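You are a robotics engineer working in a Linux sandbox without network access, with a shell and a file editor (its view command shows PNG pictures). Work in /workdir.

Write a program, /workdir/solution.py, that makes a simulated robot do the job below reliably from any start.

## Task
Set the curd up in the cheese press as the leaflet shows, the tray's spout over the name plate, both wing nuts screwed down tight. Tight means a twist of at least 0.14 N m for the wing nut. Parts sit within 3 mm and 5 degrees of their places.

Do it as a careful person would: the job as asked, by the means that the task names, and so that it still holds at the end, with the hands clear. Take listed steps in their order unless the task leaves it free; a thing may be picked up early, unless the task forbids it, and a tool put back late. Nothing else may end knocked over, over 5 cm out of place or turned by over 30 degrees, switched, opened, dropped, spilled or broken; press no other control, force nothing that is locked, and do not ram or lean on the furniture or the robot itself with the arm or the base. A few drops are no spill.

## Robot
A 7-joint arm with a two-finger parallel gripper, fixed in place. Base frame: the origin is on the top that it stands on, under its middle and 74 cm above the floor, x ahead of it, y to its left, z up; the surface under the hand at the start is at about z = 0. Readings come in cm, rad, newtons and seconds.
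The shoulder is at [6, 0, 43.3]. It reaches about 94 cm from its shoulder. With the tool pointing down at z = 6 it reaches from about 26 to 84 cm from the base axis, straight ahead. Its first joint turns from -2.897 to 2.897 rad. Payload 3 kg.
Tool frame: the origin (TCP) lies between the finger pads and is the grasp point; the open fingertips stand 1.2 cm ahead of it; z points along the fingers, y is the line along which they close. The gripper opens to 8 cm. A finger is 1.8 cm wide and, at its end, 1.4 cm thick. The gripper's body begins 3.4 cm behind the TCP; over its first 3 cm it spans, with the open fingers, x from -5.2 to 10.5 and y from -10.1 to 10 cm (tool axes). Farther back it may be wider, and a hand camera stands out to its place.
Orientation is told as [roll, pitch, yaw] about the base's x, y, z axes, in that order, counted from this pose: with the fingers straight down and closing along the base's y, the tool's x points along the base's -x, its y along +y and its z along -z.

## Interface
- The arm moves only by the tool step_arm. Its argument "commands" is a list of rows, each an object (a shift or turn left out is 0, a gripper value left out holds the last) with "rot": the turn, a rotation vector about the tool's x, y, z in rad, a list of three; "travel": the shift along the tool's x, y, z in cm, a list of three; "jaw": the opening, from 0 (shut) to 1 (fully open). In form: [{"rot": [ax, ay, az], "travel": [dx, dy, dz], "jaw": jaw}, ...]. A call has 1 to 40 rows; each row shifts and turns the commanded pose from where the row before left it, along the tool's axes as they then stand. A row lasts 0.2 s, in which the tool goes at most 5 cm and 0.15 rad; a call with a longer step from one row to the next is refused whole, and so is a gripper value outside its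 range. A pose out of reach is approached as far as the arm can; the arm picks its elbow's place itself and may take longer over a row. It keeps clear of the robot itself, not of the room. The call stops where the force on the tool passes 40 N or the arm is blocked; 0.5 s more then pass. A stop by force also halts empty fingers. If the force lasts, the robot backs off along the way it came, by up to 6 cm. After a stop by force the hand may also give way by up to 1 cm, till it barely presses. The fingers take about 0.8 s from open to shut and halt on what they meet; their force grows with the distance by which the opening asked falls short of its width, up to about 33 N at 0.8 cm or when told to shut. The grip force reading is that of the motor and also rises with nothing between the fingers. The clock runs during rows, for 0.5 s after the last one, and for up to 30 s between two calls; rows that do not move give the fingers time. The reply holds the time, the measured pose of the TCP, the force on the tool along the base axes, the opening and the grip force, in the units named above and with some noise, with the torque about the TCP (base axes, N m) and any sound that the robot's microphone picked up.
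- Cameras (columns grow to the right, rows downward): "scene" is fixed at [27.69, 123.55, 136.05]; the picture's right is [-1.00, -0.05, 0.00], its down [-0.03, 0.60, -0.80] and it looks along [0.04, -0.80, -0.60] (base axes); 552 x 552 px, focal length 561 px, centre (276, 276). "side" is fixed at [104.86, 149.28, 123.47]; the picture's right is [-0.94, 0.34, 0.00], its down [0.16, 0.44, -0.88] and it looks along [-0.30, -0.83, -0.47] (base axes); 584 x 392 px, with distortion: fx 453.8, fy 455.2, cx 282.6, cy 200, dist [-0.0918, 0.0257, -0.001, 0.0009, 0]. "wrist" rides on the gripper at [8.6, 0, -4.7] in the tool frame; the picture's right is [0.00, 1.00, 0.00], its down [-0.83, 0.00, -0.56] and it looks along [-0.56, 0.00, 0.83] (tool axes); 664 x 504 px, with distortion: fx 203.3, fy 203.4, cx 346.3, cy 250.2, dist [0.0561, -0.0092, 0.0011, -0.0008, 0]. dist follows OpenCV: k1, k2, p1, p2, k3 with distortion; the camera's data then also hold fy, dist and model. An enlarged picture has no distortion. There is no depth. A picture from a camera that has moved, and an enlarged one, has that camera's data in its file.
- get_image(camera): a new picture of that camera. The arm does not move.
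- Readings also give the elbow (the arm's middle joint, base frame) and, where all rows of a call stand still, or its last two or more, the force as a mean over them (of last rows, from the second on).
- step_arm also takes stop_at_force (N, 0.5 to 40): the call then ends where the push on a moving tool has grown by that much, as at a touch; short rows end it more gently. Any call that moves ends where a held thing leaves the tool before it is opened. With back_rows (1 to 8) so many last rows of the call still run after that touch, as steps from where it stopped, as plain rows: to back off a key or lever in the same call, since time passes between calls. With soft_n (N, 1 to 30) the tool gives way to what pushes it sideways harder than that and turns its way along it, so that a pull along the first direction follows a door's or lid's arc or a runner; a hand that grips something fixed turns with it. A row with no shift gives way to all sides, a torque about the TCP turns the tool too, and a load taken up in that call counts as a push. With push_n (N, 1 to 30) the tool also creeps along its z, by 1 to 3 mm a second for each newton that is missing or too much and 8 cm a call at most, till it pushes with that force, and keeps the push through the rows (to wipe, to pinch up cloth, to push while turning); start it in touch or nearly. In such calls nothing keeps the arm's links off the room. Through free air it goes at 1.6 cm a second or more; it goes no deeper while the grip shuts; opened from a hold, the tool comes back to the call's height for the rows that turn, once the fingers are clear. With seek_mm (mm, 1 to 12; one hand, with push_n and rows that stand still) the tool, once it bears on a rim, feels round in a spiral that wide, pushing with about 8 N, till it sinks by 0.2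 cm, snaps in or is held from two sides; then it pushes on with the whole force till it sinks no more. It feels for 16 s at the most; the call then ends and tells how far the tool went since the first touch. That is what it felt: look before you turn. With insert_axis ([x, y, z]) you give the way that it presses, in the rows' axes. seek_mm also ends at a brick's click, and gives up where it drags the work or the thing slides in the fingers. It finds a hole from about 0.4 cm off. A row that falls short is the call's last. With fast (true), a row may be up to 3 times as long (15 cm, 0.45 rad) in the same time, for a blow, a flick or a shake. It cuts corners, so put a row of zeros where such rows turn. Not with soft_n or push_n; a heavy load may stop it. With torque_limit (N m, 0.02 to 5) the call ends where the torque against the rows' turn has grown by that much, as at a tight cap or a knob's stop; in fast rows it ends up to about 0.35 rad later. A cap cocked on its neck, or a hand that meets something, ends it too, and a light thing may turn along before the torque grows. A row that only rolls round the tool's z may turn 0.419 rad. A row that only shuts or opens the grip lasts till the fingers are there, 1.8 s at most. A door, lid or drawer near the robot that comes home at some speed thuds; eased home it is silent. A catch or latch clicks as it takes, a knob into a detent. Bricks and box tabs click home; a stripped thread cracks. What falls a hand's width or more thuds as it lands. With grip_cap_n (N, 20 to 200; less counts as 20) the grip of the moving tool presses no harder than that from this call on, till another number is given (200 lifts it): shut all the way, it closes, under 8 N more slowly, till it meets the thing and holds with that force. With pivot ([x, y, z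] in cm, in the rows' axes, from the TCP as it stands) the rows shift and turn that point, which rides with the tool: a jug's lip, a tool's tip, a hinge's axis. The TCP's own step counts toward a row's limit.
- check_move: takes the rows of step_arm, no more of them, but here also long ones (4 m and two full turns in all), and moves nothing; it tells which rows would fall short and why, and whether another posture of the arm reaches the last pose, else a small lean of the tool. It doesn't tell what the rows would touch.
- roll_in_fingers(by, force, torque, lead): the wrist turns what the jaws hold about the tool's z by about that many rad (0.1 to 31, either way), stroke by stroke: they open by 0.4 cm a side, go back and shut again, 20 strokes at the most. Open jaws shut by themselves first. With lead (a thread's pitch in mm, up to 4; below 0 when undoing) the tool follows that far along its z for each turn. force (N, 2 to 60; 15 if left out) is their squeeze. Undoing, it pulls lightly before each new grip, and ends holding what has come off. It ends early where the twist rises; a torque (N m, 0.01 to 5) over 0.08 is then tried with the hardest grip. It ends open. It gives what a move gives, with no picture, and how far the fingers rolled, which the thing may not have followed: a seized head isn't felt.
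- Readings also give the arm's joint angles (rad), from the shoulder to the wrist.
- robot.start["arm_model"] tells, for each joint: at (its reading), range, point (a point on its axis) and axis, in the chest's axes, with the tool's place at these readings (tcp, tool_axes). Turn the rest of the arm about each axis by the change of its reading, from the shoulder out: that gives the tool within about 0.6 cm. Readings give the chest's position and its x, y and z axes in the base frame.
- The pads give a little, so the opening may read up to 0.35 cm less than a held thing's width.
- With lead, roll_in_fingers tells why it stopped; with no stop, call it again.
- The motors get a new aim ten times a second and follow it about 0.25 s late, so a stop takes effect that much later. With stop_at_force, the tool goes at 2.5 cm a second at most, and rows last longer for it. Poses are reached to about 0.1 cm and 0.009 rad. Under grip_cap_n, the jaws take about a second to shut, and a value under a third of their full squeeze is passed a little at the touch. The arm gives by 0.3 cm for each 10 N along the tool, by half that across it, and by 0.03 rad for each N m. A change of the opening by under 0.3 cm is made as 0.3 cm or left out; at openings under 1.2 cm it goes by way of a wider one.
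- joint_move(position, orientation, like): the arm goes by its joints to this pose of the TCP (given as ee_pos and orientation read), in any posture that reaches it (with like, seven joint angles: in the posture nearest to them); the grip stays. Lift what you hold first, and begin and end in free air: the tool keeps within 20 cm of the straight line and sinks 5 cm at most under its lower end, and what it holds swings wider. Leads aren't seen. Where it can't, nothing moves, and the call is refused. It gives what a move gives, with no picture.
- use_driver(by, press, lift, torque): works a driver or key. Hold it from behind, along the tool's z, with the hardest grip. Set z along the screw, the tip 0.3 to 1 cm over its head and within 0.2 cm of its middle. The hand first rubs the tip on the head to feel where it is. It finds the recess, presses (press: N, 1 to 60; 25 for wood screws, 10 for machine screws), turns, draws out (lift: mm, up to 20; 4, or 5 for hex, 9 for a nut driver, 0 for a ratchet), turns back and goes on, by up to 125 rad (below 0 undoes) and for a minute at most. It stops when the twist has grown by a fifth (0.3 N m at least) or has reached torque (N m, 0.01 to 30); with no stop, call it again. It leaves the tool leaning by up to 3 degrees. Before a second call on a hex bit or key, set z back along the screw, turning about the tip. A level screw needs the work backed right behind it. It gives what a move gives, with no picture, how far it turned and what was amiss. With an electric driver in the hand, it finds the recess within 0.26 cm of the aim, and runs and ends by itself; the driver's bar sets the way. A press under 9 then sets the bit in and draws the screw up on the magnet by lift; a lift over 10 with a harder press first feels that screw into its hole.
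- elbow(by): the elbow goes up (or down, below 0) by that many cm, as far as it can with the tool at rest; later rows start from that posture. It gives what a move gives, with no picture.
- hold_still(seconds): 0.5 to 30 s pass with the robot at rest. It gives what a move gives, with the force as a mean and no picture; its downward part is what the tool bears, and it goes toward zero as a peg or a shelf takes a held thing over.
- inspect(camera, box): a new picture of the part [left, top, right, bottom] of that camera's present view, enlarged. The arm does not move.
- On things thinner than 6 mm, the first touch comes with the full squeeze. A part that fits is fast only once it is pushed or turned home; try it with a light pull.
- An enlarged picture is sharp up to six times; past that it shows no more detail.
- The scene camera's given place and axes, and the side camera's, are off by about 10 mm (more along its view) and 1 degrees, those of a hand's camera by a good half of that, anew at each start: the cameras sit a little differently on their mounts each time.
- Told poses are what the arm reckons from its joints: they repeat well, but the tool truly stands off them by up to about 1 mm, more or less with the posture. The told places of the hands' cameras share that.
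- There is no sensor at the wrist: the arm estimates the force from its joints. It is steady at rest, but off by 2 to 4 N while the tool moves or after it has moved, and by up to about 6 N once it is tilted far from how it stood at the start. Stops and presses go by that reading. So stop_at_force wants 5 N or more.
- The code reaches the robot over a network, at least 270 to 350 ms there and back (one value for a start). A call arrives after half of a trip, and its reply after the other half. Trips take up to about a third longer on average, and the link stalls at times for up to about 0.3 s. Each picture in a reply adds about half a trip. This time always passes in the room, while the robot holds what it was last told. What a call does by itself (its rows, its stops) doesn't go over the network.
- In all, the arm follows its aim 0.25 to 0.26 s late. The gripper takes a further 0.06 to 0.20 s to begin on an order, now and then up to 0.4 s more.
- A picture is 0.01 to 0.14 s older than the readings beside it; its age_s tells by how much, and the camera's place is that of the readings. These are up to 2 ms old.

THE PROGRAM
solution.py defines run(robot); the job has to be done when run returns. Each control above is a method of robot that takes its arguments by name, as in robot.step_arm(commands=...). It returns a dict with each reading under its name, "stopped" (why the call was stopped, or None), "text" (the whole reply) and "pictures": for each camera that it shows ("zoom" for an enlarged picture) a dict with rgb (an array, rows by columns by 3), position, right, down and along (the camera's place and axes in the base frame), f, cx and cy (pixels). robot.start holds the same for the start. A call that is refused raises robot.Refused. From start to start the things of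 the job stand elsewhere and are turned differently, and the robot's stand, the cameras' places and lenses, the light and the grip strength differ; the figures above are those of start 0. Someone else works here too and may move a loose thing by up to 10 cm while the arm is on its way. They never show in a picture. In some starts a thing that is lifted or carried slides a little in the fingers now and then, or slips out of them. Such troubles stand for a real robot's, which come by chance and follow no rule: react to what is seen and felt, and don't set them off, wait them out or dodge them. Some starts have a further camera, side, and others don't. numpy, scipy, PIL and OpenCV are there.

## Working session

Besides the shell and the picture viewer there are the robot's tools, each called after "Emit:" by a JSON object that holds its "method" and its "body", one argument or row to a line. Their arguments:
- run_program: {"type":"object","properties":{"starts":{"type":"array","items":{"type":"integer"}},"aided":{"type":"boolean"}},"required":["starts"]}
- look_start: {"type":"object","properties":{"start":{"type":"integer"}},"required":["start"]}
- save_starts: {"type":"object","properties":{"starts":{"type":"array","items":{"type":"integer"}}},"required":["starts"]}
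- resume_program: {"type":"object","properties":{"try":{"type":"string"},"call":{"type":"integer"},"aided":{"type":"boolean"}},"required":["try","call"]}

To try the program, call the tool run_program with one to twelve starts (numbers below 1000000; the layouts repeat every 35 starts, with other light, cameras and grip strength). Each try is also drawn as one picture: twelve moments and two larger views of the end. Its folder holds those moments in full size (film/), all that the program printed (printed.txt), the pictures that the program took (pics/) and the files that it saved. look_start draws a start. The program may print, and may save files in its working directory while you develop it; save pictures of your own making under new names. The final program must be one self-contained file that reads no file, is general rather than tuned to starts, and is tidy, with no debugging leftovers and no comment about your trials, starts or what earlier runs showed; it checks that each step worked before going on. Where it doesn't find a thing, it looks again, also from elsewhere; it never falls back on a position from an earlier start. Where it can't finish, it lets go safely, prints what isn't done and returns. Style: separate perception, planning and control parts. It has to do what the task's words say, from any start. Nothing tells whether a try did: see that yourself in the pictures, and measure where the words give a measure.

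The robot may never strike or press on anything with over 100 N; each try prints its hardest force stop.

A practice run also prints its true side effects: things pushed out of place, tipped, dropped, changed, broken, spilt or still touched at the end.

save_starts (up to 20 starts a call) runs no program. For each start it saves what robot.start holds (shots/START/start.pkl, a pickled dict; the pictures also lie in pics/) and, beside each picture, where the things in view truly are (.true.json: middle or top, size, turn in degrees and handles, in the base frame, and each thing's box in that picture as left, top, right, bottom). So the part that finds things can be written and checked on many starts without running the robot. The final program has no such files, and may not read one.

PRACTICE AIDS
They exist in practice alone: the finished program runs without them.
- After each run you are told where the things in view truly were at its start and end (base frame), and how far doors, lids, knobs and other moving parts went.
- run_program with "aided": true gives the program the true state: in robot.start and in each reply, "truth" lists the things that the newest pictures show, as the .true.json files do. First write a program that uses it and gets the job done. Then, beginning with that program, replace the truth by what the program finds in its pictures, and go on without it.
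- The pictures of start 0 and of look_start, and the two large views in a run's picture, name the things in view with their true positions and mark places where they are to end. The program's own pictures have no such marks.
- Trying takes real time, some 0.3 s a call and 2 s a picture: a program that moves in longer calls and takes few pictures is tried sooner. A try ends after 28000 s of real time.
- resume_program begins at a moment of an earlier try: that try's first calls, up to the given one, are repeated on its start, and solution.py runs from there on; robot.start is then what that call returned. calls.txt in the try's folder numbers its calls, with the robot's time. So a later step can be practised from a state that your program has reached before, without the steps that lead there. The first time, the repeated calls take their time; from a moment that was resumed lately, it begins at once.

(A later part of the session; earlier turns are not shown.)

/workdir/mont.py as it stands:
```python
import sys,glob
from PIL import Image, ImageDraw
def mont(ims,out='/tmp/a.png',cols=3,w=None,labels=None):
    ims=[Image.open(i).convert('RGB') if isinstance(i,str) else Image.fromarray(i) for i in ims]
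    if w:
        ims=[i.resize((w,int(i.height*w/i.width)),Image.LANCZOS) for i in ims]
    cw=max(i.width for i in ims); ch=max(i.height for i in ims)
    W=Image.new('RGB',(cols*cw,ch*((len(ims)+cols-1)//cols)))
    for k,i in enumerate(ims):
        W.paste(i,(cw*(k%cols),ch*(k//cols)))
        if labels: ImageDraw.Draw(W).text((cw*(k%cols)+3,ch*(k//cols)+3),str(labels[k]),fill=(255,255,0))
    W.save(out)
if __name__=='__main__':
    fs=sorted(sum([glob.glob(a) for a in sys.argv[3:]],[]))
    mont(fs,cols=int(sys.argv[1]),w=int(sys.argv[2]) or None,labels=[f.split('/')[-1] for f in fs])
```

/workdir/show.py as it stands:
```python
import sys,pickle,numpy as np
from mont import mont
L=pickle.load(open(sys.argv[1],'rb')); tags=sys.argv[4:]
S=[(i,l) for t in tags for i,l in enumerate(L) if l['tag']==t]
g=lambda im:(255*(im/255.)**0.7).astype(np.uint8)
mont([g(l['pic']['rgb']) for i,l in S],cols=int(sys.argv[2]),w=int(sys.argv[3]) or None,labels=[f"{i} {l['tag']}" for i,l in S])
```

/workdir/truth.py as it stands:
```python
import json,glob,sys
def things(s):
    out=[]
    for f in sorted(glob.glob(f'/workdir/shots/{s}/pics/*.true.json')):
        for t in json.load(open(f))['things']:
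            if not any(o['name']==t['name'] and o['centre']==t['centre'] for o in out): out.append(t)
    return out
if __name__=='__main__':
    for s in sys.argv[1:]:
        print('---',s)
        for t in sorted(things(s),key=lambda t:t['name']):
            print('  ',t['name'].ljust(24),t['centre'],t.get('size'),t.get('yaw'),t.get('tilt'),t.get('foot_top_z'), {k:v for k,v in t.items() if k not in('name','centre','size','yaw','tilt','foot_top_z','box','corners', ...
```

Emit:
{"method": "run_program", "body": {
  "starts": [0,3,14,17],
  "aided": true
}}

```text
start 0: the program crashed; ended at 3 s after 2 calls; force stops 0; side effects: none; picture: runs/008_start0/film.png
truly, at the start (base frame, cm): whey tray middle [68.8, 11.1, 2.3], turned -135.0 degrees; drained curd middle [76.2, 19.4, 3.6], turned -150.0 degrees; cheese mould middle [50.8, 20.9, 4.5], turned 159.0 degrees; follower disc middle [58.8, 37.9, 2.5], turned -91.0 degrees; pressure block middle [59.8, -13.0, 1.4], turned -163.0 degrees; press crossbar middle [37.5, 12.7, 1.9], turned -82.0 degrees; press spring middle [43.4, -12.7, 2.6], turned -99.0 degrees; thick washer middle [38.5, -11.0, 2.3], turned -135.0 degrees; press spring middle [44.0, -22.1, 2.6], turned -79.0 degrees; thick washer middle [33.6, -15.9, 2.3], turned -135.0 degrees; wing nut middle [22.3, -17.3, 2.1], turned 25.0 degrees; wing nut middle [25.5, -10.6, 2.3], turned -135.0 degrees; cheese press bed middle [49.9, 1.8, 9.7], turned -135.0 degrees; grey dairy board middle [48.4, 3.2, 1.3], turned -135.0 degrees; yellow t-shirt middle [57.5, -28.5, 3.2], its own corners (two of the hem, then the upper outer ends) [[53.0, -24.4, 0.2], [57.2, -27.8, 0.1], [52.8, -38.0, 0.1], [59.4, -19.4, 0.1]], the middle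 of its top edge [62.7, -35.0, 0.3], 19% lying open; cheese press leaflet middle [86.8, 2.8, 13.3], turned -135.0 degrees
truly, at the end (base frame, cm): whey tray middle [68.8, 11.1, 2.3], turned -135.0 degrees; drained curd middle [76.2, 19.4, 3.6], turned -150.0 degrees; cheese mould middle [50.8, 20.9, 4.5], turned 159.0 degrees; follower disc middle [58.8, 37.9, 2.5], turned -91.0 degrees; pressure block middle [59.8, -13.0, 1.4], turned -163.0 degrees; press crossbar middle [37.5, 12.7, 1.9], turned -82.0 degrees; press spring middle [43.4, -12.7, 2.6], turned -99.0 degrees; thick washer middle [38.5, -11.0, 2.3], turned -135.0 degrees; press spring middle [44.0, -22.1, 2.6], turned -79.0 degrees; thick washer middle [33.6, -15.9, 2.3], turned -135.0 degrees; wing nut middle [22.3, -17.3, 2.1], turned 25.0 degrees; wing nut middle [25.5, -10.6, 2.3], turned -135.0 degrees
   plan [-0.04 -0.26 -0.    2.19 -0.    1.42  0.  ] [0.] 47.05181460272677
go [48.98 -1.7  48.  ] err [-0.07  0.04 -0.03 -0.21 -0.34 -0.2 ]  [-0.4, 0.5, -0.2] 7.99 q [ 0.51 -0.3  -0.5   2.2  -0.13  1.42  0.12]
Traceback (most recent call last):
  File "solution.py", line 9, in run
    b=[t for t in th if t['name']=='cheese press bed'][0]
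      ~~~~~~~~~~~~~~~~~~~~~~~~~~~~~~~~~~~~~~~~~~~~~~~~^^^
IndexError: list index out of range

start 3: the program crashed; ended at 5 s after 2 calls; force stops 0; side effects: none; picture: runs/008_start3/film.png
truly, at the start (base frame, cm): whey tray middle [30.8, 66.5, 2.3], turned -90.0 degrees; drained curd middle [25.6, 77.1, 3.6], turned 42.0 degrees; cheese mould middle [6.6, 62.8, 4.5], turned 90.0 degrees; follower disc middle [3.2, 72.8, 2.2], turned 53.0 degrees; pressure block middle [35.4, 15.8, 2.6], turned -19.0 degrees; press crossbar middle [7.2, 44.5, 1.9], turned 100.0 degrees; press spring middle [35.4, 49.1, 2.6], turned -40.0 degrees; thick washer middle [25.0, 29.5, 2.3], turned -90.0 degrees; press spring middle [28.6, 31.5, 2.6], turned -147.0 degrees; thick washer middle [25.0, 22.5, 2.3], turned -90.0 degrees; wing nut middle [17.9, 61.4, 2.1], turned -147.0 degrees; wing nut middle [17.1, 21.7, 2.1], turned -166.0 degrees; cheese press bed middle [24.0, 46.5, 9.7], turned -90.0 degrees; grey dairy board middle [22.0, 46.5, 1.3], turned -90.0 degrees
truly, at the end (base frame, cm): whey tray middle [30.8, 66.5, 2.3], turned -90.0 degrees; drained curd middle [25.6, 77.1, 3.6], turned 42.0 degrees; cheese mould middle [6.6, 62.8, 4.5], turned 90.0 degrees; follower disc middle [3.2, 72.8, 2.2], turned 53.0 degrees; pressure block middle [35.4, 15.8, 2.6], turned -19.0 degrees; press crossbar middle [7.2, 44.5, 1.9], turned 100.0 degrees; press spring middle [35.4, 49.1, 2.6], turned -40.0 degrees; thick washer middle [25.0, 29.5, 2.3], turned -90.0 degrees; press spring middle [28.6, 31.5, 2.6], turned -147.0 degrees; thick washer middle [25.0, 22.5, 2.3], turned -90.0 degrees; wing nut middle [17.9, 61.4, 2.1], turned -147.0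 degrees; wing nut middle [17.1, 21.7, 2.1], turned -166.0 degrees
   plan [ 1.64 -0.26  0.    2.19 -0.    1.42  0.  ] [0.] 47.06319526485582
go [ 2.82 42.89 48.  ] err [-0.    0.05 -0.02  0.33  0.22 -0.39]  [0.0, 1.0, -1.0] 7.99 q [ 1.74 -0.26 -0.09  2.19 -0.02  1.42  0.02]
Traceback (most recent call last):
  File "solution.py", line 9, in run
    b=[t for t in th if t['name']=='cheese press bed'][0]
      ~~~~~~~~~~~~~~~~~~~~~~~~~~~~~~~~~~~~~~~~~~~~~~~~^^^
IndexError: list index out of range

start 14: the program crashed; ended at 4 s after 2 calls; force stops 0; side effects: none; picture: runs/008_start14/film.png
truly, at the start (base frame, cm): whey tray middle [40.8, 36.5, 2.3], turned -90.0 degrees; drained curd middle [43.2, 47.5, 3.6], turned 41.0 degrees; cheese mould middle [18.6, 34.3, 4.5], turned -96.0 degrees; follower disc middle [20.1, 52.1, 2.4], turned 81.0 degrees; pressure block middle [43.1, -11.4, 2.6], turned -52.0 degrees; press crossbar middle [17.7, 17.3, 1.9], turned -74.0 degrees; press spring middle [44.6, 3.9, 2.6], turned -57.0 degrees; thick washer middle [35.0, -0.5, 2.3], turned -90.0 degrees; press spring middle [29.7, -0.3, 2.6], turned -127.0 degrees; thick washer middle [35.0, -7.5, 2.3], turned -90.0 degrees; wing nut middle [33.7, -13.0, 2.1], turned -65.0 degrees; wing nut middle [27.0, -16.9, 2.1], turned -148.0 degrees; cheese press bed middle [34.0, 16.5, 9.7], turned -90.0 degrees; cheese press leaflet middle [64.2, 43.1, 13.3], turned -91.0 degrees; grey dairy board middle [32.0, 16.5, 1.3], turned -90.0 degrees
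truly, at the end (base frame, cm): whey tray middle [40.8, 36.5, 2.3], turned -90.0 degrees; drained curd middle [43.2, 47.5, 3.6], turned 41.0 degrees; cheese mould middle [18.6, 34.3, 4.5], turned -96.0 degrees; follower disc middle [20.1, 52.1, 2.4], turned 81.0 degrees; pressure block middle [43.1, -11.4, 2.6], turned -52.0 degrees; press crossbar middle [17.7, 17.3, 1.9], turned -74.0 degrees; press spring middle [44.6, 3.9, 2.6], turned -57.0 degrees; thick washer middle [35.0, -0.5, 2.3], turned -90.0 degrees; press spring middle [29.7, -0.3, 2.6], turned -127.0 degrees; thick washer middle [35.0, -7.5, 2.3], turned -90.0 degrees; wing nut middle [33.7, -13.0, 2.1], turned -65.0 degrees; wing nut middle [27.0, -16.9, 2.1], turned -148.0 degrees
   plan [ 0.77 -0.26  0.    2.19 -0.    1.42 -0.  ] [0.] 47.05181460272677
go [36.83 29.97 48.  ] err [-0.   -0.04 -0.03  0.24  0.03 -0.19]  [-2.1, 1.7, 1.1] 8.0 q [ 0.78 -0.26 -0.01  2.2   0.    1.42  0.  ]
Traceback (most recent call last):
  File "solution.py", line 9, in run
    b=[t for t in th if t['name']=='cheese press bed'][0]
      ~~~~~~~~~~~~~~~~~~~~~~~~~~~~~~~~~~~~~~~~~~~~~~~~^^^
IndexError: list index out of range

start 17: the program crashed; ended at 4 s after 2 calls; force stops 0; side effects: none; picture: runs/008_start17/film.png
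truly, at the start (base frame, cm): whey tray middle [75.9, 25.3, 2.3], turned -135.0 degrees; drained curd middle [81.5, 41.8, 3.1], turned 41.0 degrees; cheese mould middle [62.4, 39.2, 4.5], turned -19.0 degrees; follower disc middle [72.5, 52.0, 2.2], turned -79.0 degrees; pressure block middle [47.4, -12.6, 2.6], turned -97.0 degrees; press crossbar middle [43.1, 25.3, 1.9], turned 89.0 degrees; press spring middle [39.5, 3.3, 2.6], turned -133.0 degrees; thick washer middle [45.6, 3.2, 2.3], turned -135.0 degrees; press spring middle [54.3, -8.9, 1.4], turned -43.0 degrees; thick washer middle [40.7, -1.8, 2.3], turned -135.0 degrees; wing nut middle [32.1, -4.9, 2.1], turned 52.0 degrees; wing nut middle [29.2, -2.2, 2.1], turned -100.0 degrees; cheese press bed middle [56.9, 15.9, 9.7], turned -135.0 degrees; grey dairy board middle [55.5, 17.3, 1.3], turned -135.0 degrees
truly, at the end (base frame, cm): whey tray middle [75.9, 25.3, 2.3], turned -135.0 degrees; drained curd middle [81.5, 41.8, 3.1], turned 41.0 degrees; cheese mould middle [62.4, 39.2, 4.5], turned -19.0 degrees; follower disc middle [72.5, 52.0, 2.2], turned -79.0 degrees; pressure block middle [47.4, -12.6, 2.6], turned -97.0 degrees; press crossbar middle [43.1, 25.3, 1.9], turned 89.0 degrees; press spring middle [39.5, 3.3, 2.6], turned -133.0 degrees; thick washer middle [45.6, 3.2, 2.3], turned -135.0 degrees; press spring middle [54.3, -8.9, 1.4], turned -43.0 degrees; thick washer middle [40.7, -1.8, 2.3], turned -135.0 degrees; wing nut middle [32.1, -4.9, 2.1], turned 52.0 degrees; wing nut middle [29.2, -2.2, 2.1], turned -100.0 degrees
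   plan [ 0.41 -0.26 -0.    2.19 -0.    1.42 -0.  ] [0.] 47.04612642763571
go [45.42 17.14 48.  ] err [-0.06  0.05 -0.04  0.32 -0.24 -0.09]  [0.0, -0.8, 0.4] 8.0 q [ 0.41 -0.26 -0.01  2.2   0.    1.41  0.  ]
Traceback (most recent call last):
  File "solution.py", line 9, in run
    b=[t for t in th if t['name']=='cheese press bed'][0]
      ~~~~~~~~~~~~~~~~~~~~~~~~~~~~~~~~~~~~~~~~~~~~~~~~^^^
IndexError: list index out of range
```

```bash
cd /workdir; for d in runs/0{08,09,10,11}*; do echo $d; tail -1 $d/printed.txt; tail -1 $d/calls.txt; done
```

```text
runs/008_start0
IndexError: list index out of range
2 2.8 s get_image
runs/008_start14
IndexError: list index out of range
2 3.6 s get_image
runs/008_start17
IndexError: list index out of range
2 3.3 s get_image
runs/008_start3
IndexError: list index out of range
2 5.0 s get_image
runs/009*
runs/010*
runs/011*tail: cannot open 'runs/009*/printed.txt' for reading: No such file or directory
tail: cannot open 'runs/009*/calls.txt' for reading: No such file or directory
tail: cannot open 'runs/010*/printed.txt' for reading: No such file or directory
tail: cannot open 'runs/010*/calls.txt' for reading: No such file or directory
tail: cannot open 'runs/011*/printed.txt' for reading: No such file or directory
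tail: cannot open 'runs/011*/calls.txt' for reading: No such file or directory
```

```bash
cd /workdir; python3 mont.py 2 0 'runs/008_*/pics/00[1-9]_wrist.png'; ls runs/008_start0/pics; python3 - <<'EOF'
from truth import *
for s in range(35):
    T=things(s); n=[t['name'] for t in T]
    print(s,len(T),'cheese press bed' in n,end=' | ')
EOF
```

```text
000_scene.json
000_scene.png
000_side.json
000_side.png
000_wrist.json
000_wrist.png
002_wrist.json
002_wrist.png
0 16 True | 1 12 False | 2 14 True | 3 14 True | 4 15 True | 5 16 True | 6 14 True | 7 15 True | 8 14 True | 9 14 True | 10 11 False | 11 15 True | 12 13 True | 13 13 True | 14 15 True | 15 16 True | 16 14 True | 17 14 True | 18 15 True | 19 14 True | 20 16 True | 21 16 True | 22 12 False | 23 16 True | 24 16 True | 25 16 True | 26 15 True | 27 15 False | 28 15 True | 29 14 True | 30 15 True | 31 14 True | 32 14 True | 33 15 True | 34 16 True | 
```

View /tmp/a.png

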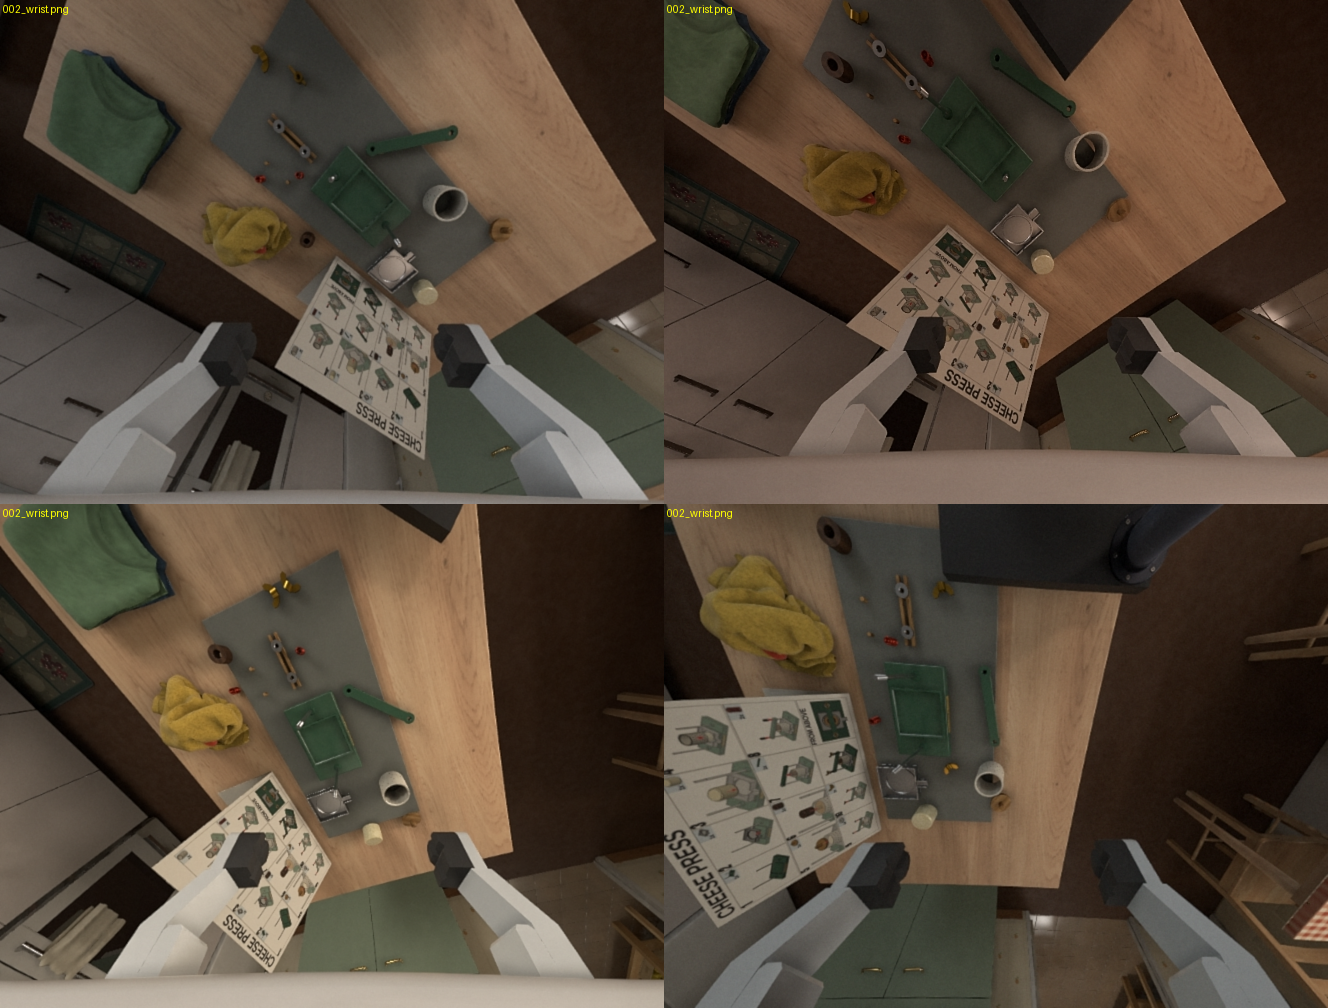

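```bash
cd /workdir; python3 show.py runs/005_start4/log.pkl 4 440 spring wash fl fr fc
```

```text
(no output)
```

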